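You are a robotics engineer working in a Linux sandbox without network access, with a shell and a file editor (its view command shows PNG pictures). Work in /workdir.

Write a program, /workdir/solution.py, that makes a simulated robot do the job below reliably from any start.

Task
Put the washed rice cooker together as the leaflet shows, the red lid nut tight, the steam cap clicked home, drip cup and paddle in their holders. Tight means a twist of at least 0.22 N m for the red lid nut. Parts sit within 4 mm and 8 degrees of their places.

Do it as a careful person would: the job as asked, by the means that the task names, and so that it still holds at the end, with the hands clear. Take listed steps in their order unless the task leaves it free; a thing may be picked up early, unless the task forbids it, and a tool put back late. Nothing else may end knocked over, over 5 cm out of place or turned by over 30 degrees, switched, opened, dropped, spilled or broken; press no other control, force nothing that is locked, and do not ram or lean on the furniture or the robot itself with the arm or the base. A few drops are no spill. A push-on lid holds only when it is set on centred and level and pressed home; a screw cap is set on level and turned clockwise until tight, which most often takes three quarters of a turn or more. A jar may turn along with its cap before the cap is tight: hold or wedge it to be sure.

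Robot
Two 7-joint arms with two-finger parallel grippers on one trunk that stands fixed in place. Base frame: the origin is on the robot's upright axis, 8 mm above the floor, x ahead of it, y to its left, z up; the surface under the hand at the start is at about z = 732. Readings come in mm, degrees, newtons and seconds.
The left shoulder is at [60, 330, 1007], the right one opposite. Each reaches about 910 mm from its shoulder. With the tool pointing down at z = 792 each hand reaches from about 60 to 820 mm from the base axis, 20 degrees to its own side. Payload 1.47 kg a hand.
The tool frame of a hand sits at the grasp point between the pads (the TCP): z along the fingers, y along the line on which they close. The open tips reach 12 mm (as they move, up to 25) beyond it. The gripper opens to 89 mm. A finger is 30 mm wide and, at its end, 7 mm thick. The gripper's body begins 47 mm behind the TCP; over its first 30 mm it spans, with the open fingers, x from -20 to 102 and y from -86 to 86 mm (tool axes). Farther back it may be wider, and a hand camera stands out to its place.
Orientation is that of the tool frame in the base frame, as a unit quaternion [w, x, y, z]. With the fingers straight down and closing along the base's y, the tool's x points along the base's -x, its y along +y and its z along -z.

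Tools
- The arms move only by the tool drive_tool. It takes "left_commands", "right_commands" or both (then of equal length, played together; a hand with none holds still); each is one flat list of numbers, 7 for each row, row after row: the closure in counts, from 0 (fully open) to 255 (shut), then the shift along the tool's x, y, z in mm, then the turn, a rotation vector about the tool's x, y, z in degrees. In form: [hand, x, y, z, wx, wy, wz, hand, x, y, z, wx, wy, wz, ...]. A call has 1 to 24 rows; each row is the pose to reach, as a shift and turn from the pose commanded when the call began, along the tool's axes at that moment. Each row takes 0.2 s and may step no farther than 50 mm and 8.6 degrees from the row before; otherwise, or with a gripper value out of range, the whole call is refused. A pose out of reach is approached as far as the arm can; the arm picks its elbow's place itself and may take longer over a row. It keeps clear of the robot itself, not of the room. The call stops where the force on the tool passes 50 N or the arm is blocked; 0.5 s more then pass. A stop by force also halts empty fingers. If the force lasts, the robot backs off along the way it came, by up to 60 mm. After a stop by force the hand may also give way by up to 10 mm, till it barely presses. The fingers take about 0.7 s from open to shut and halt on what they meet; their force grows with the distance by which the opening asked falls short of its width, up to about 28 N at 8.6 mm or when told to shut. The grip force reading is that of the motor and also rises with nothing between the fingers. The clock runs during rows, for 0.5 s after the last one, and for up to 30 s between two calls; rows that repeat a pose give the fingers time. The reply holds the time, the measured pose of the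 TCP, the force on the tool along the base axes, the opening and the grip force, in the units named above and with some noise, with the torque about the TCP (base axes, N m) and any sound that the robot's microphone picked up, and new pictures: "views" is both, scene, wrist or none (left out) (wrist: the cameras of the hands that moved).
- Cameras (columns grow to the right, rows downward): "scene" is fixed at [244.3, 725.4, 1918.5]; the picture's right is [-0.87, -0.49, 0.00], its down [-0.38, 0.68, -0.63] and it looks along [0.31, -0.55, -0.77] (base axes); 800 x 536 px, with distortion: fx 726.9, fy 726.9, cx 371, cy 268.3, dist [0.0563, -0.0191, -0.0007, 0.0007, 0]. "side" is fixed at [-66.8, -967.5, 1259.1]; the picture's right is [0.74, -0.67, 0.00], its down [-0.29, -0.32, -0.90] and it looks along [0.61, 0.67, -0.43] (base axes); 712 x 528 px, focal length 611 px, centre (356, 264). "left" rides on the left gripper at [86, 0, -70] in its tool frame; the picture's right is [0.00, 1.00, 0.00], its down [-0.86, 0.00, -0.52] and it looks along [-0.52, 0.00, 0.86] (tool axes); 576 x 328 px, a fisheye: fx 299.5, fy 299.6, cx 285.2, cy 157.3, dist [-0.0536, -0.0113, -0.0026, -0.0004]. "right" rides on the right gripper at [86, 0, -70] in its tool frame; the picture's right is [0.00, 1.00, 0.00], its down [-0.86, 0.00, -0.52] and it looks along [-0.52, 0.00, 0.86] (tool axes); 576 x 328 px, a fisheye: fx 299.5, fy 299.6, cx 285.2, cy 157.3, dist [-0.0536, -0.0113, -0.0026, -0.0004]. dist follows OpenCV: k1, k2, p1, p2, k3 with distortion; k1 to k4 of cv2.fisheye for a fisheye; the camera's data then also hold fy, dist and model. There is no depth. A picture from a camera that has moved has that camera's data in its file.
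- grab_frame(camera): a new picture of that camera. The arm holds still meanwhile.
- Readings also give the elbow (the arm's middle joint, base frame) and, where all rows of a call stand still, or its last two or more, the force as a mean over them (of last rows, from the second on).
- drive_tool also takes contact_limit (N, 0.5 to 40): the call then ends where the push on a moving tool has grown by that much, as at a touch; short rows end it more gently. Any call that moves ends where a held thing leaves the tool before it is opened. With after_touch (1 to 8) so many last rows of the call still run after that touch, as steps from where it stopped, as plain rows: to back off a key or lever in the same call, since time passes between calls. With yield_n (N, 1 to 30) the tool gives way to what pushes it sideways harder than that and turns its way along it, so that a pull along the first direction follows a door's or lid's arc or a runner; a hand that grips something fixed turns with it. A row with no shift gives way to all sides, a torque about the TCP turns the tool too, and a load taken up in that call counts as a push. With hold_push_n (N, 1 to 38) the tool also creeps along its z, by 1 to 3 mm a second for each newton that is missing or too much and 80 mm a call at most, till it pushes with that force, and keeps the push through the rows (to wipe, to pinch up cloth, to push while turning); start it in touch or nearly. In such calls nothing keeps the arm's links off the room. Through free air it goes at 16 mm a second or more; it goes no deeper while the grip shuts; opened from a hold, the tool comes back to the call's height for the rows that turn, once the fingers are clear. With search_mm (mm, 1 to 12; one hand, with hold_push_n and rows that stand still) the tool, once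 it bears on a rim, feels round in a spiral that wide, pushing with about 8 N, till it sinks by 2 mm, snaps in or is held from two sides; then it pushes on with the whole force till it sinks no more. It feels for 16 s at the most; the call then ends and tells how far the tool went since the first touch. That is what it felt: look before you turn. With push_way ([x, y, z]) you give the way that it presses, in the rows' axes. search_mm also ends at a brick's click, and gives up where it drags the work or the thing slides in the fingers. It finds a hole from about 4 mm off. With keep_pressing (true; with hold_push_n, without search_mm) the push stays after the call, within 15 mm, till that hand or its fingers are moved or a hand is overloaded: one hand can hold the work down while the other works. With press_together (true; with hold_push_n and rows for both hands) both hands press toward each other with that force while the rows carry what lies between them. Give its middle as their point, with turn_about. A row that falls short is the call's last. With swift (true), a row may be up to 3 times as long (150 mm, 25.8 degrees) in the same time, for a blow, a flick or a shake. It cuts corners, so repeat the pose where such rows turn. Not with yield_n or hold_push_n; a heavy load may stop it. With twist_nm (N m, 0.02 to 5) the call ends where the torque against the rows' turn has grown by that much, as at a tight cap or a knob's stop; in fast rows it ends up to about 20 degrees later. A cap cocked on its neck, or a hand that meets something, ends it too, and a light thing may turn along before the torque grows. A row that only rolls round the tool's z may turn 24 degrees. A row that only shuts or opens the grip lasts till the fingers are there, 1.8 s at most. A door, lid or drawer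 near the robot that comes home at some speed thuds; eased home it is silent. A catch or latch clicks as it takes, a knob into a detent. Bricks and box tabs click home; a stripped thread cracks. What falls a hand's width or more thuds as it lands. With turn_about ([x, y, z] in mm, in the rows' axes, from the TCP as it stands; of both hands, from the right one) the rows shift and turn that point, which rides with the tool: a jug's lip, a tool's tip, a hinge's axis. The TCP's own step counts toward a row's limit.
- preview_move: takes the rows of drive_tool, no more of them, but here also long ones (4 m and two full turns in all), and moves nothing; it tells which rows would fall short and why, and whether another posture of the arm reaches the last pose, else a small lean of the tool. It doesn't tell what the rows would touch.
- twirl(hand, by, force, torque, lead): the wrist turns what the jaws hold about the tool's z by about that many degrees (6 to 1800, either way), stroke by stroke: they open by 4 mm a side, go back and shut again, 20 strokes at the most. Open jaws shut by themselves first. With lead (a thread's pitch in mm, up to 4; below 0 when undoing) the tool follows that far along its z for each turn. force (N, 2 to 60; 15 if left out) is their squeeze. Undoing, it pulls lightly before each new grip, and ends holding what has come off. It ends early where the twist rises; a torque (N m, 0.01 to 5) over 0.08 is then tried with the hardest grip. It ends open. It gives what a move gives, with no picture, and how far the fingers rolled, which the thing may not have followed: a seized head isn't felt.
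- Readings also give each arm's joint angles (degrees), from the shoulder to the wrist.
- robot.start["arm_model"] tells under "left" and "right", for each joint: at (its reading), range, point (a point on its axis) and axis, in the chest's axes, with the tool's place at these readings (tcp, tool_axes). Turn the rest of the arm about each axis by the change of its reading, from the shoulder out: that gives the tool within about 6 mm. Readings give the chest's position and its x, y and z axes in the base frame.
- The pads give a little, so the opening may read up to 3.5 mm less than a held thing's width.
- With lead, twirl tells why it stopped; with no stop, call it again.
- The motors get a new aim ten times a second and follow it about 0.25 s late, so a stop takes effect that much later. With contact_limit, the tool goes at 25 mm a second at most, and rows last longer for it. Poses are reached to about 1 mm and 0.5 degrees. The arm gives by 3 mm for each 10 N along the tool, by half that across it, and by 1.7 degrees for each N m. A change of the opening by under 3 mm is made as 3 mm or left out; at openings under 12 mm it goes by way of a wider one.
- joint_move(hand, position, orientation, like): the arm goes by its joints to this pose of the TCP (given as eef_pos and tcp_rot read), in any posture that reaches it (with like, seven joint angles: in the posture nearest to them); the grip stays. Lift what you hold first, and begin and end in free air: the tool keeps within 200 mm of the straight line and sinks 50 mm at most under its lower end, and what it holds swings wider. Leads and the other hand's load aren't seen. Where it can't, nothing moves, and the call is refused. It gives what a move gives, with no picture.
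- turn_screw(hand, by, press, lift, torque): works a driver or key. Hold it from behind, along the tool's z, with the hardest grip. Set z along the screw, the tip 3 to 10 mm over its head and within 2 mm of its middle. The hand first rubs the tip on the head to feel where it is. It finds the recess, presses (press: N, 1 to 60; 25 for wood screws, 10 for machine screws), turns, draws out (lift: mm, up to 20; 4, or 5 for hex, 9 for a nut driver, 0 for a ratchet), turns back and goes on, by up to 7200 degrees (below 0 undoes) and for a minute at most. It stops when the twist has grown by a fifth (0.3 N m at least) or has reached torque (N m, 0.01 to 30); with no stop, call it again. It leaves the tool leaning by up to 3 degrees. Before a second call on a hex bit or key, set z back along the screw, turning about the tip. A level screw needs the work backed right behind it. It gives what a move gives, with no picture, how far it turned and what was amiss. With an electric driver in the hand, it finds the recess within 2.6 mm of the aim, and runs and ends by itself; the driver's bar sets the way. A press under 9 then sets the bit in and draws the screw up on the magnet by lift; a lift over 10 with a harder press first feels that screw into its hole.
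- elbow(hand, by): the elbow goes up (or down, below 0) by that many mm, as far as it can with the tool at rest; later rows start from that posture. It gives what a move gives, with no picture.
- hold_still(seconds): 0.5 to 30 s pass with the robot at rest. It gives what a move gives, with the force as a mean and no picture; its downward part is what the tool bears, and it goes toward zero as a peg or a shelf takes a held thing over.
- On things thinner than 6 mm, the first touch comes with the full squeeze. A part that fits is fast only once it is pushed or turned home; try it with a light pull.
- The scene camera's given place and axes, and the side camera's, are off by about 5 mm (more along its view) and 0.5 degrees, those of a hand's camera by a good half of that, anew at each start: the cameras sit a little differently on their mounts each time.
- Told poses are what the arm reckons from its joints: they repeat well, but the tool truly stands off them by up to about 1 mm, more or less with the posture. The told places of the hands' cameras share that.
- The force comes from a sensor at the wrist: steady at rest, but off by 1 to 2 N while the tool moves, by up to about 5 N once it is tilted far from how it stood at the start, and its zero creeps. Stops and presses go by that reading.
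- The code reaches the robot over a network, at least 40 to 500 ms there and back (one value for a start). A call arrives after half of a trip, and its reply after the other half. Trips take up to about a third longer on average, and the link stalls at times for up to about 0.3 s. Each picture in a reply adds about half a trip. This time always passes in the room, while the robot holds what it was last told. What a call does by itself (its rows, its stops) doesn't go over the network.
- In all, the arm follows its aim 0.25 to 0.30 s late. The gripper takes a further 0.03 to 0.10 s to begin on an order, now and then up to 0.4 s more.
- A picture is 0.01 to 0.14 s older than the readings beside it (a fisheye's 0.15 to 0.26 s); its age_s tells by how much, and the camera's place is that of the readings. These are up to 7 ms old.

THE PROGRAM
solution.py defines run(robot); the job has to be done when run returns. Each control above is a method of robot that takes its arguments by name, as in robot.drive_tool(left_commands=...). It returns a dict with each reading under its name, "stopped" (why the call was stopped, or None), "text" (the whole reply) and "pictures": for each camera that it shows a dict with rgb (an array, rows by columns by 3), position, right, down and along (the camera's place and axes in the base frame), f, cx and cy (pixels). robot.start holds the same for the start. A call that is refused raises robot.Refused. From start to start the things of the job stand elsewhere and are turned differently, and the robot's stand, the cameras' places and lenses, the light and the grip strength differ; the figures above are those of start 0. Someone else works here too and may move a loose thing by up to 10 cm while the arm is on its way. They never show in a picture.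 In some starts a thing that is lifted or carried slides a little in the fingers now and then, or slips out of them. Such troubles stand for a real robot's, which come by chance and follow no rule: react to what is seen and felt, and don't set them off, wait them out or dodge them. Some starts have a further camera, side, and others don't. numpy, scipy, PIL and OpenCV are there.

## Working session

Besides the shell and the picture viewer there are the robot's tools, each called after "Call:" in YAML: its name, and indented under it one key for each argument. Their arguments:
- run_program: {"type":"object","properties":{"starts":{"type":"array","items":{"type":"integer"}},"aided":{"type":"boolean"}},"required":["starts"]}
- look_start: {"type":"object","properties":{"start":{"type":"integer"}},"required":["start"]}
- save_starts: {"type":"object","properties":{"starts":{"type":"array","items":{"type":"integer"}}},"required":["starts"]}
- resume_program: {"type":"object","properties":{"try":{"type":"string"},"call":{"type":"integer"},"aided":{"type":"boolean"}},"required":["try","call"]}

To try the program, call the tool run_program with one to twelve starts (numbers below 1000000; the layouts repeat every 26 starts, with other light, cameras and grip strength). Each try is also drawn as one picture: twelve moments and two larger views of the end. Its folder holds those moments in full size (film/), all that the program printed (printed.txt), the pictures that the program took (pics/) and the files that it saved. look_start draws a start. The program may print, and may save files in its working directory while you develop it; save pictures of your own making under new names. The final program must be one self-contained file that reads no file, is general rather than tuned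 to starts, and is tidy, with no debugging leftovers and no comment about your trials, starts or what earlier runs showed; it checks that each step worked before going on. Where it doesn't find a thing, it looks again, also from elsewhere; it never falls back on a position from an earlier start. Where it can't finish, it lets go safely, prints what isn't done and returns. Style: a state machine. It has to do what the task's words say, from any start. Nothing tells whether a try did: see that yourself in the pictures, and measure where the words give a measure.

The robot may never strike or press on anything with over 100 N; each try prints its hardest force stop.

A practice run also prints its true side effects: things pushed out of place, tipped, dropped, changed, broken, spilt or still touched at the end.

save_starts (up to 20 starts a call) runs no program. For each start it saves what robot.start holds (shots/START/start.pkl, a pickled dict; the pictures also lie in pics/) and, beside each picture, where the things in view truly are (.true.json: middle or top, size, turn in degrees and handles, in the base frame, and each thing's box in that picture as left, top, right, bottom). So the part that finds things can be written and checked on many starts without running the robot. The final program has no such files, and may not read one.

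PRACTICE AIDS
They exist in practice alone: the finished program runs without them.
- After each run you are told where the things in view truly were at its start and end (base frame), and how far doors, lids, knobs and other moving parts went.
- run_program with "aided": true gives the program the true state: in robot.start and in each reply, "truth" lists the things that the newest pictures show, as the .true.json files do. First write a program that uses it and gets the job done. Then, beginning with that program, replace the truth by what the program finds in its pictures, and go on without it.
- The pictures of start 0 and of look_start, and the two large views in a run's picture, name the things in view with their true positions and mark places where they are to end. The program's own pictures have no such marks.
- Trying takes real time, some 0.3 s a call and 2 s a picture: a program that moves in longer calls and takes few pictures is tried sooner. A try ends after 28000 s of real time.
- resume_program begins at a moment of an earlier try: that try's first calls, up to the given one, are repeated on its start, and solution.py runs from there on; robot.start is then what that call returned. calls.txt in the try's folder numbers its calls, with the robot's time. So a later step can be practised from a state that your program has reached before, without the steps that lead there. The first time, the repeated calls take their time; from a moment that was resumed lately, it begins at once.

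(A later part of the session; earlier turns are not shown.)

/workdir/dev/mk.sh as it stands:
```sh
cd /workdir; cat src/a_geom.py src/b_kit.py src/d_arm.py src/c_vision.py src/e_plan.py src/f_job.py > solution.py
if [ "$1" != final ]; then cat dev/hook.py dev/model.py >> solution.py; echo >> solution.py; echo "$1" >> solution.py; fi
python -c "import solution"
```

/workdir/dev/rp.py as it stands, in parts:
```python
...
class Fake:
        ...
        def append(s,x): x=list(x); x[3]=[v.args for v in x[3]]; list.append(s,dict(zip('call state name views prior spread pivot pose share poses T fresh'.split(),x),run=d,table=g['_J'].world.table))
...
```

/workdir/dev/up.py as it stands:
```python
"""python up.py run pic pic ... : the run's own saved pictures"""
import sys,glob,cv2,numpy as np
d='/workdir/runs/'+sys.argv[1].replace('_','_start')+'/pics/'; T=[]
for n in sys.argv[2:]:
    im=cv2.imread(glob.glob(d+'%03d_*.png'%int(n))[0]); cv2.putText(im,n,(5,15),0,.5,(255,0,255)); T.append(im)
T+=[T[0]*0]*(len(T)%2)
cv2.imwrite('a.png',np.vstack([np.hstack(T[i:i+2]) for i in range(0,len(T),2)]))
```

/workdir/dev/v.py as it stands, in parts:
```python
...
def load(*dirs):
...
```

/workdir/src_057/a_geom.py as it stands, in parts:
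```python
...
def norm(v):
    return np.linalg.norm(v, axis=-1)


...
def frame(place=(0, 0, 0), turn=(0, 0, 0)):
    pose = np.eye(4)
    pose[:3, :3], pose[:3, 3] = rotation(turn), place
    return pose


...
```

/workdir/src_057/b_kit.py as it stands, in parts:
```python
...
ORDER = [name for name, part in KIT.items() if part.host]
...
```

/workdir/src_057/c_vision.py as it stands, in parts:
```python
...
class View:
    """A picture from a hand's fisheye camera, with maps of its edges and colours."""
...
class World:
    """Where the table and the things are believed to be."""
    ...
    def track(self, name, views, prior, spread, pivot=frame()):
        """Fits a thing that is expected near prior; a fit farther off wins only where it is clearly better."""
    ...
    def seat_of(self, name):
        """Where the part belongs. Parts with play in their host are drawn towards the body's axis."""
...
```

Call:
run_program:
  starts: [152,153,154,155,156,157,158,159,160,161]
  aided: false

```text
start 152: the program ran to its end; ended at 1056 s after 530 calls; force stops 0; side effects: none; picture: runs/057_start152/film.png
truly, at the start (base frame, mm): rice cooker body middle [664.0, -145.0, 823.0], turned -94.0 degrees; inner pot middle [865.0, 158.0, 804.0], turned -104.0 degrees; steaming insert middle [657.0, 91.0, 779.0], turned -98.0 degrees; grey sealing gasket middle [573.0, -397.0, 755.0], turned -95.0 degrees; steel pressure plate middle [842.0, -428.0, 775.0], turned -94.0 degrees; cream lid shell middle [571.0, -631.0, 768.0], turned -118.0 degrees; pressure weight middle [667.0, 220.0, 761.0], turned -69.0 degrees; red float pin middle [626.0, 384.0, 768.0], turned -111.0 degrees; drip cup middle [795.0, -585.0, 772.0], turned -99.0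 degrees; rice paddle middle [686.0, 334.0, 836.0], turned -111.0 degrees; red lid nut middle [533.0, 208.0, 760.0], turned -87.0 degrees; black steam cap middle [615.0, 340.0, 771.0], turned -111.0 degrees
truly, at the end (base frame, mm): rice cooker body middle [664.0, -145.0, 823.0], turned -94.0 degrees; inner pot middle [673.0, -148.0, 839.0], turned -94.0 degrees; steaming insert middle [671.0, -149.0, 818.0], turned -114.0 degrees; grey sealing gasket middle [672.0, -148.0, 878.0], turned -68.0 degrees; steel pressure plate middle [681.0, -148.0, 906.0], turned -95.0 degrees; cream lid shell middle [672.0, -147.0, 908.0], turned -95.0 degrees; pressure weight middle [724.0, -151.0, 929.0], turned -104.0 degrees; red float pin middle [689.0, -96.0, 907.0], turned 160.0 degrees; drip cup middle [681.0, -21.0, 822.0], turned -93.0 degrees; rice paddle middle [663.0, -281.0, 861.0], turned -4.0 degrees; red lid nut middle [671.0, -147.0, 924.0], turned -130.0 degrees; black steam cap middle [680.0, -200.0, 913.0], turned -80.0 degrees; draining block middle [655.0, 346.0, 769.0], turned -110.0 degrees
The inner pot is in place.
Trouble: the steaming insert is not where it was
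The steaming insert is in place.
The sealing gasket is in place.
The pressure plate is in place.
The lid shell is in place.
The red lid nut is in place.
The steam cap is in place.
The float pin is in place.
The pressure weight is in place.
The rice paddle is in place.
The drip cup is in place.

start 153: the program ran to its end; ended at 1098 s after 534 calls; force stops 0; side effects: none; picture: runs/057_start153/film.png
truly, at the start (base frame, mm): rice cooker body middle [679.0, -32.0, 818.0], turned -85.0 degrees; inner pot middle [917.0, 228.0, 800.0], turned -57.0 degrees; steaming insert middle [524.0, 192.0, 775.0], turned -96.0 degrees; grey sealing gasket middle [581.0, -308.0, 751.0], turned -91.0 degrees; steel pressure plate middle [887.0, -272.0, 770.0], turned -85.0 degrees; cream lid shell middle [706.0, -535.0, 764.0], turned -95.0 degrees; pressure weight middle [665.0, 384.0, 757.0], turned -76.0 degrees; red float pin middle [479.0, 455.0, 764.0], turned -87.0 degrees; drip cup middle [845.0, -442.0, 768.0], turned -63.0 degrees; rice paddle middle [554.0, 434.0, 831.0], turned -87.0 degrees; red lid nut middle [657.0, 278.0, 756.0], turned -69.0 degrees; black steam cap middle [486.0, 411.0, 766.0], turned -87.0 degrees; draining block middle [520.0, 432.0, 765.0], turned -87.0 degrees
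truly, at the end (base frame, mm): rice cooker body middle [679.0, -32.0, 818.0], turned -85.0 degrees; inner pot middle [686.0, -32.0, 835.0], turned -87.0 degrees; steaming insert middle [687.0, -33.0, 814.0], turned -121.0 degrees; grey sealing gasket middle [687.0, -33.0, 874.0], turned -114.0 degrees; steel pressure plate middle [697.0, -32.0, 901.0], turned -86.0 degrees; cream lid shell middle [688.0, -33.0, 904.0], turned -86.0 degrees; pressure weight middle [740.0, -29.0, 925.0], turned -175.0 degrees; red float pin middle [697.0, 20.0, 903.0], turned -178.0 degrees; drip cup middle [677.0, 94.0, 818.0], turned 95.0 degrees; rice paddle middle [699.0, -165.0, 856.0], turned 4.0 degrees; red lid nut middle [688.0, -32.0, 920.0], turned -58.0 degrees; black steam cap middle [703.0, -84.0, 909.0], turned 138.0 degrees; draining block middle [520.0, 432.0, 765.0], turned -87.0 degrees
The inner pot is in place.
The steaming insert is in place.
Trouble: the right arm was stopped on its way: stopped in row 7 (right hand): the held thing left the tool; the commanded pose is now the measured one
The sealing gasket is in place.
The pressure plate is in place.
Trouble: the right arm was stopped on its way: stopped in row 16 (right hand): the held thing left the tool; the commanded pose is now the measured one
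The lid shell is in place.
The red lid nut is in place.
The steam cap is in place.
The float pin is in place.
Trouble: the fingers did not close on the pressure weight
The pressure weight is in place.
The rice paddle is in place.
The drip cup is in place.

start 154: the program ran to its end; ended at 1055 s after 578 calls; force stops 0; side effects: none; picture: runs/057_start154/film.png
truly, at the start (base frame, mm): rice cooker body middle [709.0, -108.0, 819.0], turned -89.0 degrees; inner pot middle [824.0, 177.0, 800.0], turned -107.0 degrees; steaming insert middle [604.0, 144.0, 775.0], turned -86.0 degrees; grey sealing gasket middle [581.0, -387.0, 751.0], turned -75.0 degrees; steel pressure plate middle [825.0, -363.0, 771.0], turned -90.0 degrees; cream lid shell middle [683.0, -609.0, 764.0], turned -88.0 degrees; pressure weight middle [641.0, 269.0, 758.0], turned -76.0 degrees; red float pin middle [509.0, 387.0, 764.0], turned -95.0 degrees; drip cup middle [891.0, -491.0, 768.0], turned -98.0 degrees; rice paddle middle [580.0, 355.0, 832.0], turned -95.0 degrees; red lid nut middle [461.0, 217.0, 756.0], turned -93.0 degrees; black steam cap middle [510.0, 342.0, 767.0], turned -95.0 degrees; draining block middle [547.0, 358.0, 765.0], turned -95.0 degrees
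truly, at the end (base frame, mm): rice cooker body middle [709.0, -108.0, 819.0], turned -89.0 degrees; inner pot middle [717.0, -109.0, 835.0], turned -91.0 degrees; steaming insert middle [717.0, -109.0, 814.0], turned -117.0 degrees; grey sealing gasket middle [717.0, -109.0, 874.0], turned -16.0 degrees; steel pressure plate middle [726.0, -110.0, 902.0], turned -90.0 degrees; cream lid shell middle [717.0, -110.0, 904.0], turned -90.0 degrees; pressure weight middle [769.0, -110.0, 926.0], turned 163.0 degrees; red float pin middle [729.0, -57.0, 903.0], turned -45.0 degrees; drip cup middle [716.0, 17.0, 818.0], turned -89.0 degrees; rice paddle middle [718.0, -243.0, 857.0], turned 1.0 degrees; red lid nut middle [717.0, -110.0, 920.0], turned -152.0 degrees; black steam cap middle [729.0, -162.0, 909.0], turned -75.0 degrees; draining block middle [546.0, 358.0, 765.0], turned -95.0 degrees
The inner pot is in place.
The steaming insert is in place.
The sealing gasket is in place.
The pressure plate is in place.
The lid shell is in place.
The red lid nut is in place.
The steam cap is in place.
The float pin is in place.
The pressure weight is in place.
The rice paddle is in place.
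Trouble: the drip cup slipped out of the fingers
The drip cup is in place.

start 155: the program ran to its end; ended at 996 s after 574 calls; force stops 0; side effects: none; picture: runs/057_start155/film.png
truly, at the start (base frame, mm): rice cooker body middle [674.0, -115.0, 814.0], turned -92.0 degrees; inner pot middle [842.0, 174.0, 796.0], turned -103.0 degrees; steaming insert middle [600.0, 123.0, 771.0], turned -98.0 degrees; grey sealing gasket middle [583.0, -389.0, 747.0], turned -93.0 degrees; steel pressure plate middle [829.0, -369.0, 766.0], turned -94.0 degrees; cream lid shell middle [659.0, -624.0, 760.0], turned -73.0 degrees; pressure weight middle [655.0, 230.0, 753.0], turned -91.0 degrees; red float pin middle [597.0, 413.0, 760.0], turned -107.0 degrees; drip cup middle [864.0, -547.0, 764.0], turned -100.0 degrees; rice paddle middle [660.0, 367.0, 827.0], turned -107.0 degrees; red lid nut middle [509.0, 271.0, 752.0], turned -77.0 degrees; black steam cap middle [589.0, 368.0, 763.0], turned -107.0 degrees
truly, at the end (base frame, mm): rice cooker body middle [674.0, -115.0, 814.0], turned -92.0 degrees; inner pot middle [684.0, -116.0, 831.0], turned -93.0 degrees; steaming insert middle [684.0, -116.0, 810.0], turned -130.0 degrees; grey sealing gasket middle [684.0, -116.0, 870.0], turned -51.0 degrees; steel pressure plate middle [692.0, -118.0, 897.0], turned -93.0 degrees; cream lid shell middle [683.0, -117.0, 900.0], turned -92.0 degrees; pressure weight middle [735.0, -119.0, 921.0], turned 177.0 degrees; red float pin middle [698.0, -66.0, 899.0], turned -78.0 degrees; drip cup middle [688.0, 9.0, 814.0], turned -92.0 degrees; rice paddle middle [678.0, -250.0, 852.0], turned -2.0 degrees; red lid nut middle [683.0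, -117.0, 916.0], turned -129.0 degrees; black steam cap middle [693.0, -169.0, 905.0], turned -78.0 degrees; draining block middle [628.0, 377.0, 761.0], turned -107.0 degrees
The inner pot is in place.
The steaming insert is in place.
The sealing gasket is in place.
The pressure plate is in place.
The lid shell is in place.
The red lid nut is in place.
The steam cap is in place.
The float pin is in place.
Trouble: the right arm was stopped on its way: stopped in row 8 (right hand): the held thing left the tool; the commanded pose is now the measured one
The pressure weight is in place.
The rice paddle is in place.
The drip cup is in place.

start 156: the program ran to its end; ended at 914 s after 554 calls; force stops 0; side effects: none; picture: runs/057_start156/film.png
truly, at the start (base frame, mm): rice cooker body middle [669.0, -189.0, 806.0], turned -95.0 degrees; inner pot middle [888.0, 73.0, 788.0], turned -84.0 degrees; steaming insert middle [662.0, 62.0, 763.0], turned -95.0 degrees; grey sealing gasket middle [573.0, -442.0, 739.0], turned -100.0 degrees; steel pressure plate middle [815.0, -469.0, 758.0], turned -97.0 degrees; cream lid shell middle [527.0, -662.0, 752.0], turned -103.0 degrees; pressure weight middle [565.0, 103.0, 745.0], turned -94.0 degrees; red float pin middle [531.0, 323.0, 752.0], turned -87.0 degrees; drip cup middle [722.0, -618.0, 756.0], turned -125.0 degrees; rice paddle middle [606.0, 301.0, 819.0], turned -87.0 degrees; red lid nut middle [713.0, 179.0, 744.0], turned -81.0 degrees; black steam cap middle [538.0, 278.0, 755.0], turned -87.0 degrees; draining block middle [572.0, 299.0, 753.0], turned -87.0 degrees
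truly, at the end (base frame, mm): rice cooker body middle [669.0, -189.0, 806.0], turned -95.0 degrees; inner pot middle [680.0, -190.0, 823.0], turned -98.0 degrees; steaming insert middle [680.0, -189.0, 802.0], turned -118.0 degrees; grey sealing gasket middle [679.0, -189.0, 862.0], turned -78.0 degrees; steel pressure plate middle [687.0, -190.0, 889.0], turned -97.0 degrees; cream lid shell middle [678.0, -189.0, 892.0], turned -97.0 degrees; pressure weight middle [730.0, -195.0, 913.0], turned -131.0 degrees; red float pin middle [697.0, -138.0, 891.0], turned -113.0 degrees; drip cup middle [690.0, -64.0, 806.0], turned -95.0 degrees; rice paddle middle [667.0, -325.0, 844.0], turned -5.0 degrees; red lid nut middle [678.0, -189.0, 908.0], turned -38.0 degrees; black steam cap middle [683.0, -242.0, 897.0], turned -82.0 degrees; draining block middle [572.0, 299.0, 753.0], turned -87.0 degrees
The inner pot is in place.
The steaming insert is in place.
The sealing gasket is in place.
The pressure plate is in place.
The lid shell is in place.
The red lid nut is in place.
The steam cap is in place.
The float pin is in place.
The pressure weight is in place.
Trouble: no grip found for the lid shell
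Trouble: no grip found for the lid shell
The rice paddle is in place.
The drip cup is in place.
Trouble: no grip found for the lid shell
Trouble: no grip found for the lid shell

start 157: the program ran to its end; ended at 902 s after 511 calls; force stops 0; side effects: none; picture: runs/057_start157/film.png
truly, at the start (base frame, mm): rice cooker body middle [704.0, -98.0, 819.0], turned -90.0 degrees; inner pot middle [872.0, 208.0, 800.0], turned -98.0 degrees; steaming insert middle [675.0, 148.0, 775.0], turned -88.0 degrees; grey sealing gasket middle [632.0, -349.0, 751.0], turned -92.0 degrees; steel pressure plate middle [870.0, -357.0, 771.0], turned -90.0 degrees; cream lid shell middle [637.0, -572.0, 764.0], turned -102.0 degrees; pressure weight middle [565.0, 157.0, 758.0], turned -84.0 degrees; red float pin middle [629.0, 435.0, 764.0], turned -108.0 degrees; drip cup middle [826.0, -521.0, 768.0], turned -91.0 degrees; rice paddle middle [691.0, 388.0, 832.0], turned -108.0 degrees; red lid nut middle [483.0, 207.0, 756.0], turned -52.0 degrees; black steam cap middle [620.0, 391.0, 767.0], turned -108.0 degrees; draining block middle [660.0, 399.0, 765.0], turned -108.0 degrees
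truly, at the end (base frame, mm): rice cooker body middle [704.0, -98.0, 819.0], turned -90.0 degrees; inner pot middle [713.0, -100.0, 835.0], turned -89.0 degrees; steaming insert middle [713.0, -100.0, 814.0], turned -118.0 degrees; grey sealing gasket middle [712.0, -99.0, 874.0], turned -106.0 degrees; steel pressure plate middle [720.0, -100.0, 902.0], turned -91.0 degrees; cream lid shell middle [711.0, -101.0, 904.0], turned -91.0 degrees; pressure weight middle [763.0, -100.0, 926.0], turned -85.0 degrees; red float pin middle [723.0, -49.0, 903.0], turned -91.0 degrees; drip cup middle [713.0, 28.0, 818.0], turned -90.0 degrees; rice paddle middle [712.0, -233.0, 857.0], turned 0.0 degrees; red lid nut middle [711.0, -100.0, 920.0], turned -91.0 degrees; black steam cap middle [722.0, -153.0, 909.0], turned -61.0 degrees; draining block middle [659.0, 399.0, 765.0], turned -108.0 degrees
Trouble: the fingers did not close on the inner pot
The inner pot is in place.
The steaming insert is in place.
The sealing gasket is in place.
The pressure plate is in place.
The lid shell is in place.
The red lid nut is in place.
The steam cap is in place.
The float pin is in place.
The pressure weight is in place.
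The rice paddle is in place.
The drip cup is in place.

start 158: the program ran to its end; ended at 817 s after 497 calls; force stops 0; side effects: none; picture: runs/057_start158/film.png
truly, at the start (base frame, mm): rice cooker body middle [662.0, -161.0, 810.0], turned -97.0 degrees; inner pot middle [917.0, 109.0, 791.0], turned -78.0 degrees; steaming insert middle [692.0, 68.0, 766.0], turned -97.0 degrees; grey sealing gasket middle [506.0, -419.0, 742.0], turned -106.0 degrees; steel pressure plate middle [810.0, -452.0, 762.0], turned -97.0 degrees; cream lid shell middle [584.0, -659.0, 755.0], turned -93.0 degrees; pressure weight middle [755.0, 161.0, 748.0], turned -107.0 degrees; red float pin middle [622.0, 324.0, 755.0], turned -78.0 degrees; drip cup middle [768.0, -633.0, 759.0], turned -79.0 degrees; rice paddle middle [699.0, 315.0, 823.0], turned -78.0 degrees; red lid nut middle [555.0, 138.0, 747.0], turned -66.0 degrees; black steam cap middle [636.0, 281.0, 758.0], turned -78.0 degrees; draining block middle [666.0, 308.0, 756.0], turned -78.0 degrees
truly, at the end (base frame, mm): rice cooker body middle [662.0, -161.0, 810.0], turned -97.0 degrees; inner pot middle [672.0, -163.0, 826.0], turned -97.0 degrees; steaming insert middle [672.0, -164.0, 805.0], turned -120.0 degrees; grey sealing gasket middle [671.0, -164.0, 865.0], turned -83.0 degrees; steel pressure plate middle [681.0, -166.0, 893.0], turned -98.0 degrees; cream lid shell middle [672.0, -164.0, 895.0], turned -98.0 degrees; pressure weight middle [724.0, -171.0, 916.0], turned -175.0 degrees; red float pin middle [692.0, -115.0, 894.0], turned -54.0 degrees; drip cup middle [686.0, -37.0, 809.0], turned 83.0 degrees; rice paddle middle [653.0, -297.0, 848.0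], turned -7.0 degrees; red lid nut middle [672.0, -164.0, 911.0], turned -99.0 degrees; black steam cap middle [677.0, -217.0, 900.0], turned 127.0 degrees
The inner pot is in place.
The steaming insert is in place.
The sealing gasket is in place.
The pressure plate is in place.
The lid shell is in place.
The red lid nut is in place.
The steam cap is in place.
The float pin is in place.
The pressure weight is in place.
The rice paddle is in place.
The drip cup is in place.

start 159: the program ran to its end; ended at 825 s after 469 calls; force stops 0; side effects: none; picture: runs/057_start159/film.png
truly, at the start (base frame, mm): rice cooker body middle [674.0, -238.0, 817.0], turned -98.0 degrees; inner pot middle [835.0, 19.0, 799.0], turned -99.0 degrees; steaming insert middle [614.0, 25.0, 774.0], turned -106.0 degrees; grey sealing gasket middle [469.0, -468.0, 750.0], turned -101.0 degrees; steel pressure plate middle [776.0, -526.0, 769.0], turned -99.0 degrees; cream lid shell middle [514.0, -705.0, 763.0], turned -100.0 degrees; pressure weight middle [693.0, 123.0, 756.0], turned -71.0 degrees; red float pin middle [602.0, 288.0, 763.0], turned -95.0 degrees; drip cup middle [690.0, -666.0, 767.0], turned -73.0 degrees; rice paddle middle [674.0, 257.0, 830.0], turned -95.0 degrees; red lid nut middle [539.0, 179.0, 755.0], turned -109.0 degrees; black steam cap middle [604.0, 243.0, 766.0], turned -95.0 degrees
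truly, at the end (base frame, mm): rice cooker body middle [674.0, -238.0, 817.0], turned -98.0 degrees; inner pot middle [683.0, -240.0, 834.0], turned -98.0 degrees; steaming insert middle [683.0, -241.0, 813.0], turned -114.0 degrees; grey sealing gasket middle [683.0, -241.0, 873.0], turned -65.0 degrees; steel pressure plate middle [693.0, -242.0, 900.0], turned -99.0 degrees; cream lid shell middle [683.0, -240.0, 903.0], turned -99.0 degrees; pressure weight middle [735.0, -248.0, 924.0], turned -96.0 degrees; red float pin middle [703.0, -190.0, 902.0], turned -144.0 degrees; drip cup middle [699.0, -115.0, 817.0], turned 83.0 degrees; rice paddle middle [664.0, -373.0, 855.0], turned -8.0 degrees; red lid nut middle [683.0, -240.0, 919.0], turned -159.0 degrees; black steam cap middle [687.0, -293.0, 908.0], turned 171.0 degrees; draining block middle [637.0, 261.0, 764.0], turned -95.0 degrees
The inner pot is in place.
The steaming insert is in place.
The sealing gasket is in place.
Trouble: the right arm was stopped on its way: stopped in row 4 (right hand): the held thing left the tool; the commanded pose is now the measured one
The pressure plate is in place.
The lid shell is in place.
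The red lid nut is in place.
The steam cap is in place.
The float pin is in place.
The pressure weight is in place.
The rice paddle is in place.
The drip cup is in place.

start 160: the program ran to its end; ended at 1107 s after 667 calls; force stops 0; side effects: none; picture: runs/057_start160/film.png
truly, at the start (base frame, mm): rice cooker body middle [669.0, -234.0, 822.0], turned -102.0 degrees; inner pot middle [872.0, 48.0, 803.0], turned -102.0 degrees; steaming insert middle [557.0, 38.0, 778.0], turned -105.0 degrees; grey sealing gasket middle [515.0, -482.0, 754.0], turned -94.0 degrees; steel pressure plate middle [766.0, -507.0, 774.0], turned -100.0 degrees; cream lid shell middle [558.0, -703.0, 767.0], turned -104.0 degrees; pressure weight middle [691.0, 68.0, 760.0], turned -85.0 degrees; red float pin middle [623.0, 279.0, 767.0], turned -108.0 degrees; drip cup middle [700.0, -688.0, 771.0], turned -78.0 degrees; rice paddle middle [686.0, 233.0, 835.0], turned -108.0 degrees; red lid nut middle [529.0, 174.0, 759.0], turned -109.0 degrees; black steam cap middle [614.0, 235.0, 770.0], turned -108.0 degrees
truly, at the end (base frame, mm): rice cooker body middle [670.0, -214.0, 822.0], turned -104.0 degrees; inner pot middle [678.0, -216.0, 838.0], turned -104.0 degrees; steaming insert middle [678.0, -210.0, 817.0], turned -119.0 degrees; grey sealing gasket middle [678.0, -216.0, 877.0], turned -53.0 degrees; steel pressure plate middle [687.0, -220.0, 905.0], turned -105.0 degrees; cream lid shell middle [678.0, -217.0, 907.0], turned -106.0 degrees; pressure weight middle [727.0, -232.0, 928.0], turned -120.0 degrees; red float pin middle [704.0, -171.0, 906.0], turned -146.0 degrees; drip cup middle [710.0, -94.0, 821.0],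 turned 76.0 degrees; rice paddle middle [645.0, -351.0, 859.0], turned -14.0 degrees; red lid nut middle [678.0, -217.0, 923.0], turned 92.0 degrees; black steam cap middle [675.0, -271.0, 912.0], turned -95.0 degrees
The inner pot is in place.
The steaming insert is in place.
Trouble: the right arm was stopped on its way: stopped in row 10 (right hand): the held thing left the tool; the commanded pose is now the measured one
The sealing gasket is in place.
The pressure plate is in place.
The lid shell is in place.
Trouble: the right arm was stopped on its way: stopped in row 15 (right hand): the held thing left the tool; the commanded pose is now the measured one
The red lid nut is in place.
The steam cap is in place.
The float pin is in place.
The pressure weight is in place.
Trouble: the left arm was stopped on its way: stopped in row 7 (left hand): the held thing left the tool; the commanded pose is now the measured one
The rice paddle is in place.
Trouble: the right arm was stopped on its way: stopped in row 7 (right hand): the force on the tool changed by as much as was asked; the commanded pose now lies on the row's line, as far along as the tool got
The drip cup is in place.

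start 161: the program ran to its end; ended at 1041 s after 508 calls; force stops 0; side effects: none; picture: runs/057_start161/film.png
truly, at the start (base frame, mm): rice cooker body middle [675.0, -161.0, 824.0], turned -90.0 degrees; inner pot middle [814.0, 119.0, 806.0], turned -81.0 degrees; steaming insert middle [544.0, 81.0, 781.0], turned -86.0 degrees; grey sealing gasket middle [554.0, -417.0, 757.0], turned -98.0 degrees; steel pressure plate middle [798.0, -425.0, 776.0], turned -92.0 degrees; cream lid shell middle [617.0, -639.0, 770.0], turned -85.0 degrees; pressure weight middle [634.0, 212.0, 763.0], turned -79.0 degrees; red float pin middle [554.0, 346.0, 770.0], turned -101.0 degrees; drip cup middle [820.0, -550.0, 774.0], turned -77.0 degrees; rice paddle middle [621.0, 307.0, 837.0], turned -101.0 degrees; red lid nut middle [504.0, 208.0, 762.0], turned -81.0 degrees; black steam cap middle [550.0, 301.0, 773.0], turned -101.0 degrees; draining block middle [588.0, 314.0, 771.0], turned -101.0 degrees
truly, at the end (base frame, mm): rice cooker body middle [675.0, -161.0, 824.0], turned -90.0 degrees; inner pot middle [685.0, -162.0, 841.0], turned -92.0 degrees; steaming insert middle [685.0, -162.0, 820.0], turned -102.0 degrees; grey sealing gasket middle [684.0, -162.0, 880.0], turned -71.0 degrees; steel pressure plate middle [694.0, -163.0, 907.0], turned -91.0 degrees; cream lid shell middle [684.0, -163.0, 910.0], turned -92.0 degrees; pressure weight middle [737.0, -165.0, 931.0], turned -111.0 degrees; red float pin middle [697.0, -112.0, 909.0], turned -62.0 degrees; drip cup middle [685.0, -36.0, 824.0], turned -91.0 degrees; rice paddle middle [682.0, -297.0, 862.0], turned 0.0 degrees; red lid nut middle [684.0,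 -163.0, 926.0], turned -122.0 degrees; black steam cap middle [694.0, -216.0, 915.0], turned 163.0 degrees; draining block middle [588.0, 314.0, 771.0], turned -101.0 degrees
The inner pot is in place.
The steaming insert is in place.
The sealing gasket is in place.
The pressure plate is in place.
The lid shell is in place.
The red lid nut is in place.
The steam cap is in place.
The float pin is in place.
The pressure weight is in place.
The rice paddle is in place.
The drip cup is in place.
```

```bash
cd /workdir/dev; cat > off.py <<'E'
"""stdin rows: start bx by yaw, then x y of pot insert gasket plate lid weight pin cup paddle nut cap"""
import sys,numpy as np
N='pot insert gasket plate lid weight pin cup paddle nut cap'.split()
S=dict(plate=(9.5,0),weight=(52,0),pin=(12,52),cup=(0,128),paddle=(0,-130),cap=(12,-52)); A=[]
for l in sys.stdin:
    v=list(map(float,l.split())); t=np.radians(v[3]+90); R=np.array([[np.cos(t),-np.sin(t)],[np.sin(t),np.cos(t)]])
    E=[R.T@(np.array(v[4+2*i:6+2*i])-v[1:3])-(8.5,-2.5)-S.get(n,(0,0)) for i,n in enumerate(N)]; A.append(E)
    print(int(v[0]),*['%s %.1f'%(n,np.linalg.norm(e)) for n,e in zip(N,E)])
print('mean',*['%s %s'%(n,e.round(1)) for n,e in zip(N,np.median(A,0))])
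E
python off.py <<'E'
152 664 -145 -94 673 -148 671 -149 672 -148 681 -148 672 -147 724 -151 689 -96 681 -21 663 -281 671 -147 680 -200
153 679 -32 -85 686 -32 687 -33 687 -33 697 -32 688 -33 740 -29 697 20 677 94 699 -165 688 -32 703 -84
154 709 -108 -89 717 -109 717 -109 717 -109 726 -110 717 -110 769 -110 729 -57 716 17 718 -243 717 -110 729 -162
155 674 -115 -92 684 -116 684 -116 684 -116 692 -118 683 -117 735 -119 698 -66 688 9 678 -250 683 -117 693 -169
156 669 -189 -95 680 -190 680 -189 679 -189 687 -190 678 -189 730 -195 697 -138 690 -64 667 -325 678 -189 683 -242
157 704 -98 -90 713 -100 713 -100 712 -99 720 -100 711 -101 763 -100 723 -49 713 28 712 -233 711 -100 722 -153
158 662 -161 -97 672 -163 672 -164 671 -164 681 -166 672 -164 724 -171 692 -115 686 -37 653 -297 672 -164 677 -217
159 674 -238 -98 683 -240 683 -241 683 -241 693 -242 683 -240 735 -248 703 -190 699 -115 664 -373 683 -240 687 -293
160 670 -214 -104 678 -216 678 -210 678 -216 687 -220 678 -217 727 -232 704 -171 710 -94 645 -351 678 -217 675 -271
161 675 -161 -90 685 -162 685 -162 684 -162 694 -163 684 -163 737 -165 697 -112 685 -36 682 -297 684 -163 694 -216
E
cd ..; cat runs/057_start160/calls.txt | wc -l; ls runs/057_start160/film
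```

```text
152 pot 0.7 insert 1.6 gasket 0.3 plate 1.1 lid 1.1 weight 0.7 pin 1.5 cup 0.6 paddle 3.2 nut 1.7 cap 1.0
153 pot 2.4 insert 1.0 gasket 1.0 plate 0.9 lid 0.8 weight 0.6 pin 2.1 cup 0.5 paddle 1.7 nut 1.8 cap 1.3
154 pot 1.5 insert 1.5 gasket 1.5 plate 1.1 lid 0.6 weight 0.8 pin 1.2 cup 0.9 paddle 3.2 nut 0.6 cap 1.5
155 pot 2.4 insert 2.4 gasket 2.4 plate 0.2 lid 1.0 weight 0.9 pin 1.8 cup 1.6 paddle 2.3 nut 1.0 cap 1.3
156 pot 3.5 insert 4.2 gasket 3.7 plate 3.1 lid 3.3 weight 2.0 pin 4.8 cup 1.7 paddle 3.4 nut 3.3 cap 3.5
157 pot 0.7 insert 0.7 gasket 1.6 plate 2.1 lid 1.6 weight 1.6 pin 1.6 cup 0.7 paddle 2.5 nut 1.6 cap 2.5
158 pot 2.4 insert 1.9 gasket 1.0 plate 1.5 lid 1.9 weight 2.3 pin 3.7 cup 0.5 paddle 3.7 nut 1.9 cap 1.4
159 pot 1.9 insert 1.1 gasket 1.1 plate 1.8 lid 1.9 weight 1.7 pin 2.6 cup 0.9 paddle 2.6 nut 1.9 cap 1.8
160 pot 2.5 insert 8.5 gasket 2.5 plate 0.8 lid 1.5 weight 1.4 pin 2.1 cup 1.4 paddle 6.5 nut 1.5 cap 1.9
161 pot 2.1 insert 2.1 gasket 1.6 plate 1.1 lid 0.7 weight 2.1 pin 1.6 cup 1.6 paddle 3.8 nut 0.7 cap 1.6
mean pot [0.7 1.8] insert [0.7 1.1] gasket [0.1 1.4] plate [-0.   0.6] lid [0.4 0.8] weight [0.6 0.3] pin [1.7 0.6] cup [ 0.6 -0. ] paddle [-0.1 -2.9] nut [0.5 0.9] cap [-1.3  0.7]
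666
00_0s.png
01_45s.png
02_83s.png
03_121s.png
04_172s.png
05_245s.png
06_389s.png
07_539s.png
08_702s.png
09_825s.png
10_968s.png
11_1107s.png
```

View /workdir/runs/057_start160/film.png

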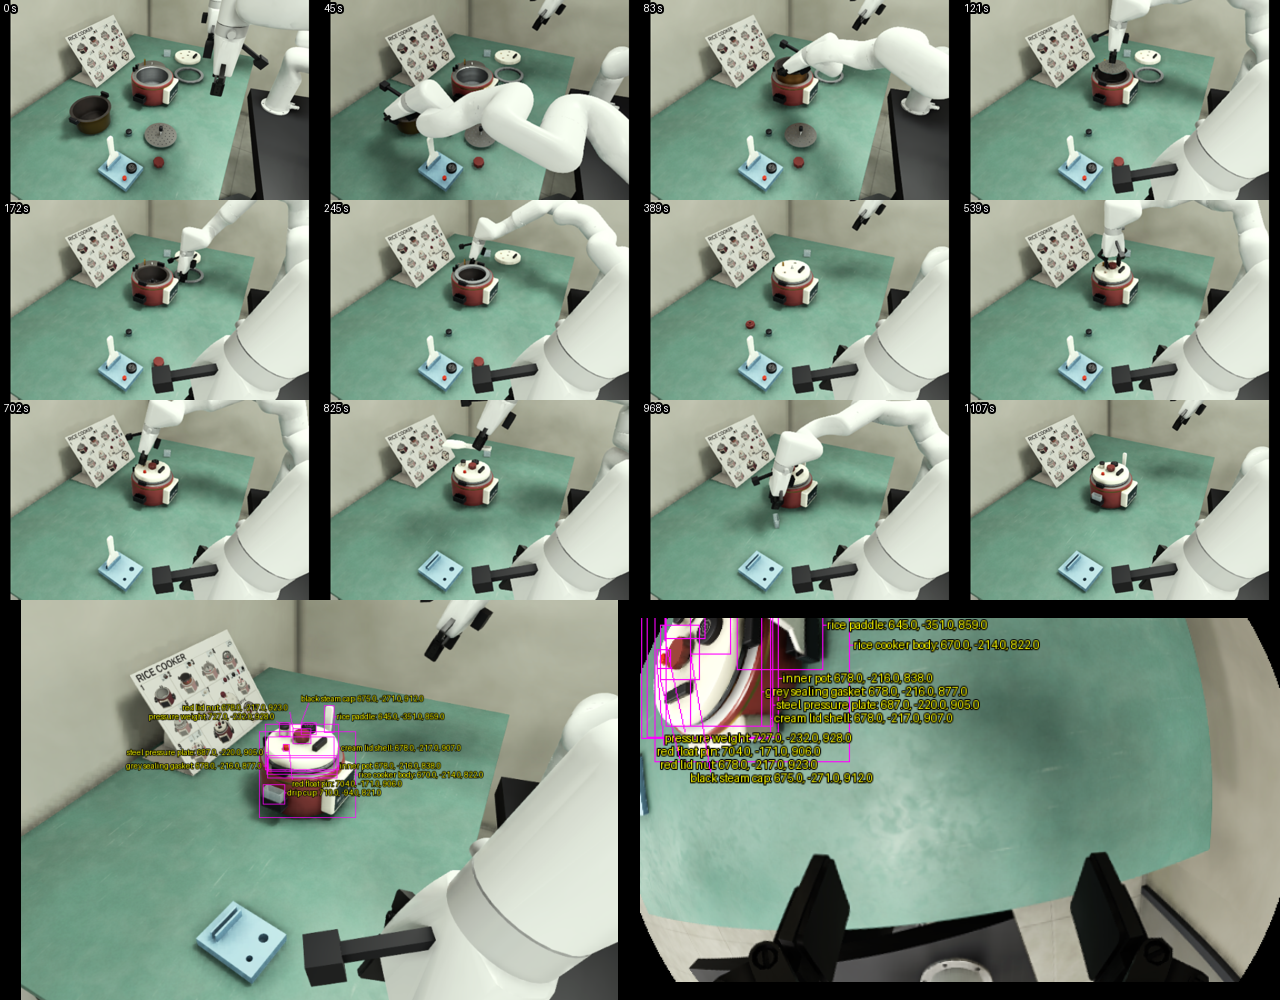

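```bash
cd /workdir; awk '$2>880 && $2<1010 {printf "%s:%s:%s ", $1,$2,substr($4,1,1)}' runs/057_start160/calls.txt; python - <<'E'
import cv2,numpy as np
T=[cv2.imread('/workdir/runs/057_start160/film/'+f) for f in ('08_702s.png','09_825s.png','10_968s.png','11_1107s.png')]
print(T[0].shape); h,w=T[0].shape[:2]
T=[cv2.resize(t[:int(.72*h),int(.3*w):int(.8*w)],None,fx=1.3,fy=1.3) for t in T]
cv2.imwrite('/workdir/dev/a.png',np.vstack([np.hstack(T[:2]),np.hstack(T[2:])]))
E
```

```text
527:884.3:j 528:885.3:h 529:885.4:g 530:886.6:d 531:887.8:d 532:890.0:d 533:891.0:d 534:891.8:d 535:892.6:d 536:893.4:d 537:894.2:d 538:895.1:d 539:895.9:d 540:896.7:d 541:897.7:d 542:899.3:d 543:901.8:j 544:903.1:d 545:904.2:h 546:904.2:g 547:907.3:j 548:908.4:h 549:908.4:g 550:913.7:j 551:914.7:h 552:914.8:g 553:918.9:j 554:919.9:h 555:920.0:g 556:921.0:d 557:922.2:d 558:923.0:d 559:923.8:d 560:924.6:d 561:925.4:d 562:926.2:d 563:928.6:d 564:930.3:d 565:931.2:d 566:934.4:d 567:937.5:d 568:942.1:d 569:946.7:d 570:951.9:d 571:953.4:d 572:957.1:d 573:961.1:d 574:963.0:d 575:964.3:d 576:965.3:d 577:966.9:d 578:967.9:j 579:970.2:j 580:973.2:j 581:974.3:h 582:974.4:g 583:978.2:j 584:979.3:h 585:979.3:g 586:984.6:j 587:985.6:h 588:985.7:g 589:997.1:j 590:998.1:h 591:998.2:g 592:1001.5:j 593:1002.6:h 594:1002.7:g 595:1008.2:j 596:1009.3:h 597:1009.4:g (400, 640, 3)
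```

View /workdir/dev/a.png

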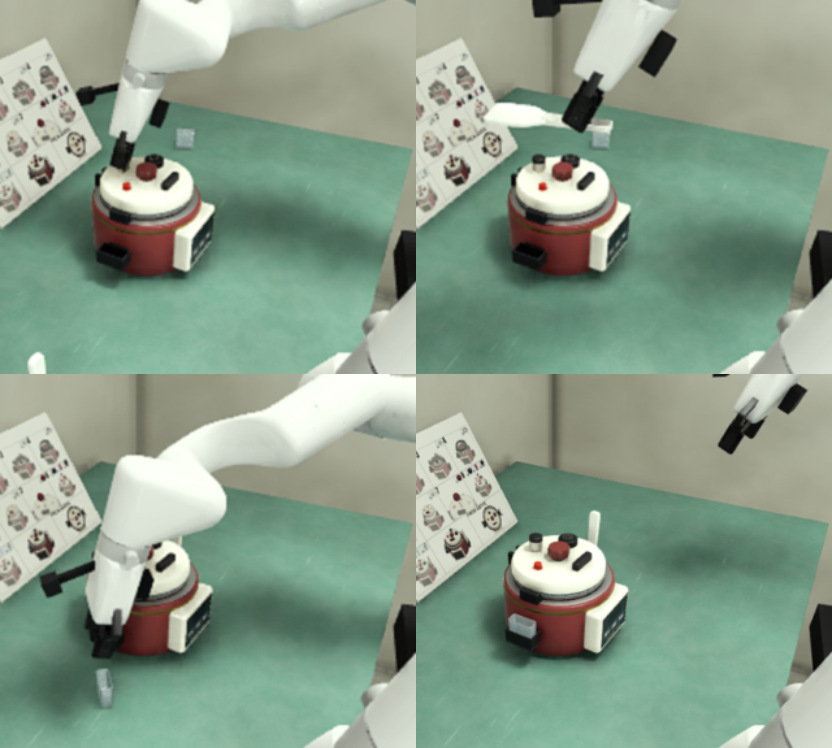

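```bash
cd /workdir/dev; cat ../runs/057_start160/pics/$(ls ../runs/057_start160/pics | grep json | tail -1) | tr -d ' \n' | cut -c1-600; echo; cat > when.py <<'E'
from v import *
import json
d='/workdir/runs/057_start160/'
G=[l.split() for l in open(d+'calls.txt') if 'grab' in l]
F=[f for f in sorted(glob.glob(d+'pics/*.png')) if '/000_' not in f]
assert len(F)==len(G),(len(F),len(G))
w=World(); w.table=747.3
B=[frame((x,y,w.table),(0,0,t+90))@frame((8.5,-2.5,0)) for x,y,t in((669,-234,-102),(670,-214,-104))]
for f,g in zip(F,G):
    if float(g[1])<700: continue
    p=json.load(open(f[:-3]+'json')); p['rgb']=cv2.imread(f)[...,::-1]; v=View(p,frame(),None,frame()); o=[]
    for b in B:
        w.poses={'body':b}
        for n in ORDER[:9]: w.poses[n]=w.seat_of(n)
        o.append('%.2f'%w.track('lid',[v],w.poses['lid'],(2,2,1,0,0,1))[1])
    print(f.split('/')[-1][:5],g[0],g[1],*o,end=' | ')
E
timeout 400 python -u when.py
```

```text
{"position":[727.1,-207.9,1180.2],"right":[0.177,-0.9842,-0.0011],"down":[-0.972,-0.175,0.1568],"along":[-0.1544,-0.0267,-0.9877],"f":299.5,"cx":285.2,"cy":157.3,"fy":299.6,"dist":[-0.0536,-0.0113,-0.0026,-0.0004],"model":"fisheye","age_s":0.203}

486_r 437 708.1 0.83 0.34 | 490_r 441 712.0 0.85 0.23 | 494_l 445 721.3 0.81 0.49 | 509_l 459 752.2 0.84 0.67 | 512_l 462 756.3 0.93 0.40 | 515_l 465 762.6 0.00 0.20 | 518_l 468 774.3 0.15 0.15 | 521_l 471 778.7 0.21 0.10 | 528_l 476 787.2 0.00 0.00 | 533_r 481 802.8 0.00 0.00 | 553_r 500 843.2 0.64 0.25 | 556_r 503 846.6 0.53 0.59 | 568_r 515 860.6 0.42 0.41 | 573_r 520 867.9 0.93 0.23 | 577_r 523 872.1 0.92 0.38 | 580_r 526 878.5 0.84 0.15 | 583_r 529 885.4 0.31 0.09 | 600_r 546 904.2 0.93 0.21 | 603_r 549 908.4 0.97 0.42 | 606_r 552 914.8 0.23 0.60 | 610_r 555 920.0 0.00 0.00 | 638_l 582 974.4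 0.12 0.78 | 641_l 585 979.3 0.26 0.86 | 644_l 588 985.7 0.00 0.07 | 647_l 591 998.2 0.11 0.24 | 650_l 594 1002.7 0.00 0.42 | 653_l 597 1009.4 0.00 0.00 | 660_r 603 1027.6 0.00 0.14 | 667_r 610 1041.2 0.00 0.14 | 683_r 626 1062.5 0.03 0.26 | 694_r 636 1074.4 0.00 0.27 | 699_r 641 1079.6 0.16 0.88 | 702_r 644 1083.0 0.16 0.77 | 723_r 665 1105.1 0.13 0.90 | 
```

```bash
cd /workdir/dev; python up.py 057_160 600 603 606 610; cd ..; bash dev/mk.sh "_PRE=True; _ONLY=ORDER[10:]"
```

```text
(no output)
```

View /workdir/dev/a.png

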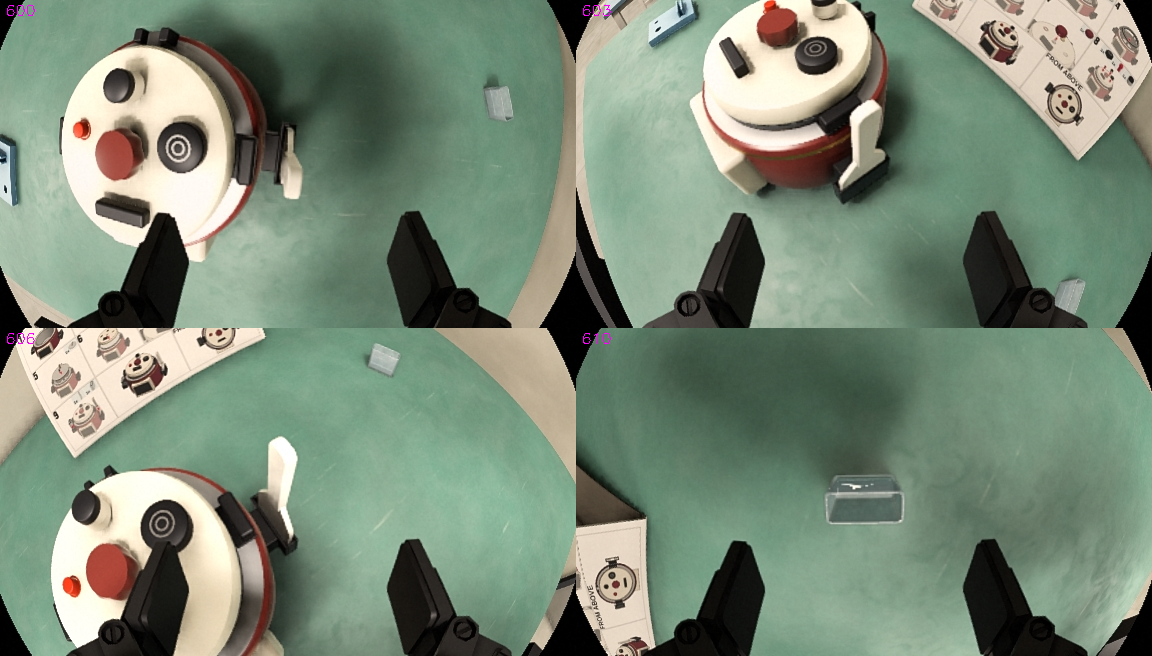

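Call:
resume_program:
  try: "057_start160"
  call: 552
  aided: true

```text
start 160: the program ran to its end; ended at 1004 s after 65 calls; force stops 0; side effects: none; picture: runs/058_start160/film.png
truly, at the start (base frame, mm): rice cooker body middle [669.0, -234.0, 822.0], turned -102.0 degrees; inner pot middle [872.0, 48.0, 803.0], turned -102.0 degrees; steaming insert middle [557.0, 38.0, 778.0], turned -105.0 degrees; grey sealing gasket middle [515.0, -482.0, 754.0], turned -94.0 degrees; steel pressure plate middle [766.0, -507.0, 774.0], turned -100.0 degrees; cream lid shell middle [558.0, -703.0, 767.0], turned -104.0 degrees; pressure weight middle [691.0, 68.0, 760.0], turned -85.0 degrees; red float pin middle [623.0, 279.0, 767.0], turned -108.0 degrees; drip cup middle [700.0, -688.0, 771.0], turned -78.0 degrees; rice paddle middle [686.0, 233.0, 835.0], turned -108.0 degrees; red lid nut middle [529.0, 174.0, 759.0], turned -109.0 degrees; black steam cap middle [614.0, 235.0, 770.0], turned -108.0 degrees
truly, at the end (base frame, mm): rice cooker body middle [669.0, -234.0, 822.0], turned -102.0 degrees; inner pot middle [678.0, -238.0, 838.0], turned -102.0 degrees; steaming insert middle [677.0, -239.0, 817.0], turned -117.0 degrees; grey sealing gasket middle [678.0, -239.0, 877.0], turned -49.0 degrees; steel pressure plate middle [686.0, -240.0, 905.0], turned -103.0 degrees; cream lid shell middle [677.0, -238.0, 907.0], turned -103.0 degrees; pressure weight middle [728.0, -250.0, 928.0], turned -112.0 degrees; red float pin middle [701.0, -190.0, 906.0], turned -133.0 degrees; drip cup middle [703.0, -113.0, 821.0], turned 78.0 degrees; rice paddle middle [650.0, -369.0, 860.0], turned -12.0 degrees; red lid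 nut middle [677.0, -238.0, 923.0], turned 95.0 degrees; black steam cap middle [677.0, -291.0, 912.0], turned -92.0 degrees
```

```bash
cd /workdir; tr -s ' ' < runs/058_start160/printed.txt | cut -c1-170 | awk '/== plan/{f=1} f{print; n++} n>32{exit}'; grep -E "Trouble|END" runs/058_start160/printed.txt
```

```text
== plan ['cup'] call 27 t 943 cpu 2
 .28 l J [-21 -39 0 139 0 60 -2] [ 399.3 460. 1080.7] F [-0.8 0.2 -0.2] T-0.04 w 88.4 
 move right seat w 50 lean 15 cost 2.3 [-26. 59. -1. 56. -14. 56. 58.] [ 15. 43. 1. 76. 16. 56. -71.]
== approach ['cup'] call 28 t 946 cpu 3
 .29 r J [-25 54 -2 54 -11 63 56] [ 699.2 -686.1 878.3] F [-0.1 -0.3 0.3] T0.03 w 88.8 
 track approach cup 0.88 d [-0.9 0. 0.3] [-0. -0. 0.7] err [-0.9 0. 0.3] yaw 0.7 tilt 0.0/0 | prior err [0. 0. 0.] yaw 0.0 tilt 0.0/0
== grasp ['cup'] call 31 t 950 cpu 4
 .32 r [71. 0. 0. -0. -0. 0. 0.] [ 699.4 -685.9 878.6] F [-0.2 -0.2 0.2] T0.02 w 63.6 
 .33 r [71. -3.5 0.8 37.2 0.2 0. -0.7] [ 700.2 -692.4 842.2] F [ 0.4 -0.2 0.7] T0.02 w 63.6 
 .34 r [71. -0.6 0.1 0.4 0. -0. 0. ] [ 699.8 -692.2 841.6] F [0. 0. 0.2] T0.02 w 63.6 
 .35 r [71. -8.3 0. 31. 0. -0. 0. ] {'contact_limit': 4} [ 699.6 -691.7 808.9] F [-0.1 0.1 0.7] T0.02 w 63.6 
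 .36 r [71. 0.3 -0.3 -0.4 0. 0. 0. ] [ 699.6 -691.6 808.8] F [0. 0. 0.7] T0.02 w 63.6 
 .37 r [71. 0.3 -0.2 -0.4 0. 0. 0. ] [ 699.4 -691.5 810.1] F [-0.3 -0.2 0.5] T0.04 w 63.6 
 .38 r [71. 0.2 -0.3 0.3 0. 0. 0. ] [ 700.8 -692.1 810. ] F [-0.1 -0.1 0.5] T0.03 w 63.6 
 .39 r [71. -0.2 0.4 0.2 0. 0. 0. ] [ 699.9 -692.6 809.7] F [ 0.2 -0.1 0.5] T0.01 w 63.6 
 .40 r [71. -0.3 -0.1 -0. -0. 0. 0. ] [ 699.9 -692.5 809.6] F [ 0.1 -0.2 0.6] T0.01 w 63.6 
 .41 r [255. -0. -0. 0. -0. 0. 0.] [ 700.3 -691.3 809.7] F [-0.2 -0.2 0.5] T0.03 w 49.6 
 .42 r [255. 0.4 0.1 -2.4 0. -0. 0.3] [ 700.2 -691.5 811.9] F [-0.2 -0.1 0.6] T0.03 w 49.6 
 .43 r [255. 12.9 0. -48.3 -0. -0. 0. ] [ 699.9 -691.4 862.2] F [ 0.1 -0.5 0. ] T0.01 w 49.6 
== carry ['cup'] call 43 t 965 cpu 4
 .44 r [ 255. 16.8 22.1 -140.5 0.1 -0. -0.2] [ 673.6 -677. 1001.1] F [0. 0. 0.3] T0.01 w 49.6 
 .45 r [ 255. -243.3 -134.5 -86. 15.1 -6. -75. ] [ 748.6 -395.9 1022.4] F [-0.2 0.1 0.3] T0.03 w 49.6 
 .46 r [ 255. -45.1 -285.8 -38.3 15.7 5.7 -77.1] [ 703.7 -110. 1054.3] F [-0.1 -0.2 0.1] T0.03 w 49.6 
 .47 r [255. -36.2 0.2 135.3 -0. 0. -0. ] {'contact_limit': 8} [ 703.3 -110.3 914. ] F [ 0.1 -0.2 0.8] T0.04 w 49.6 
== align ['cup'] call 47 t 984 cpu 4
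 track see_held cup 0.84 d [ 0.4 -0.2 -0.2] [-0.2 -0.2 0.2] err [ 0.7 -0. 0.2] yaw 0.5 tilt 0.0/0 | prior err [ 0.9 -0.4 -0.1] yaw 0.8 tilt 0.2/0
 track sight body 0.90 d [ 0.1 -0.2 0.1] [0. 0. 0.] err [ 0. -0.3 -0.4] yaw 0.0 tilt 0.0/0 | prior err [ 0. 0. -0.5] yaw 0.0 tilt 0.0/0
== lower ['cup'] call 49 t 984 cpu 4
 .50 r [255. -7.4 0.4 25.2 0.2 0.2 -0.2] [ 703.8 -110.5 888.1] F [-0.3 -0.2 0.3] T0.02 w 49.6 
 .51 r [255. -2.1 0. 7.6 0. 0. -0. ] {'contact_limit': 3} [ 703.5 -110.4 880.2] F [ 0. -0.2 0.5] T0.02 w 49.6 
 .52 r [255. -4.7 0.1 17.4 0. 0. -0. ] {'contact_limit': 3} [ 703.8 -110.1 862.3] F [ 0.5 -0.1 0.5] T0.06 w 49.6 
 .53 r [255. -3.9 0.1 14.6 0. 0. -0. ] {'contact_limit': 3} [ 703.8 -110.1 859.7] F [-0.4 -0.3 1.3] T0.02 w 49.6 stopped in row 6 (right hand): the force on the tool chan
 .54 r [255. -3.3 0.1 12.1 0. -0. -0. ] {'contact_limit': 3} [ 704. -110.1 859.6] F [-0.4 -0.6 1.4] T0.00 w 49.6 stopped in row 4 (right hand): the force on the tool chan
END [] t1004 paddle 3.7/2
```

```bash
cd /workdir; cat > solution.py <<'E'
import cv2
def run(robot):
    s = robot.start
    print(s['right_eef_pos'], s['right_width'], s['right_contact_force'], s['right_joint angles'], s['stopped'],
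          [l for l in s['text'].splitlines() if 'heard' in l])
    robot.grab_frame(camera='scene'); robot.grab_frame(camera='right')
E
cp solution.py dev/peek.py
```

```text
(no output)
```

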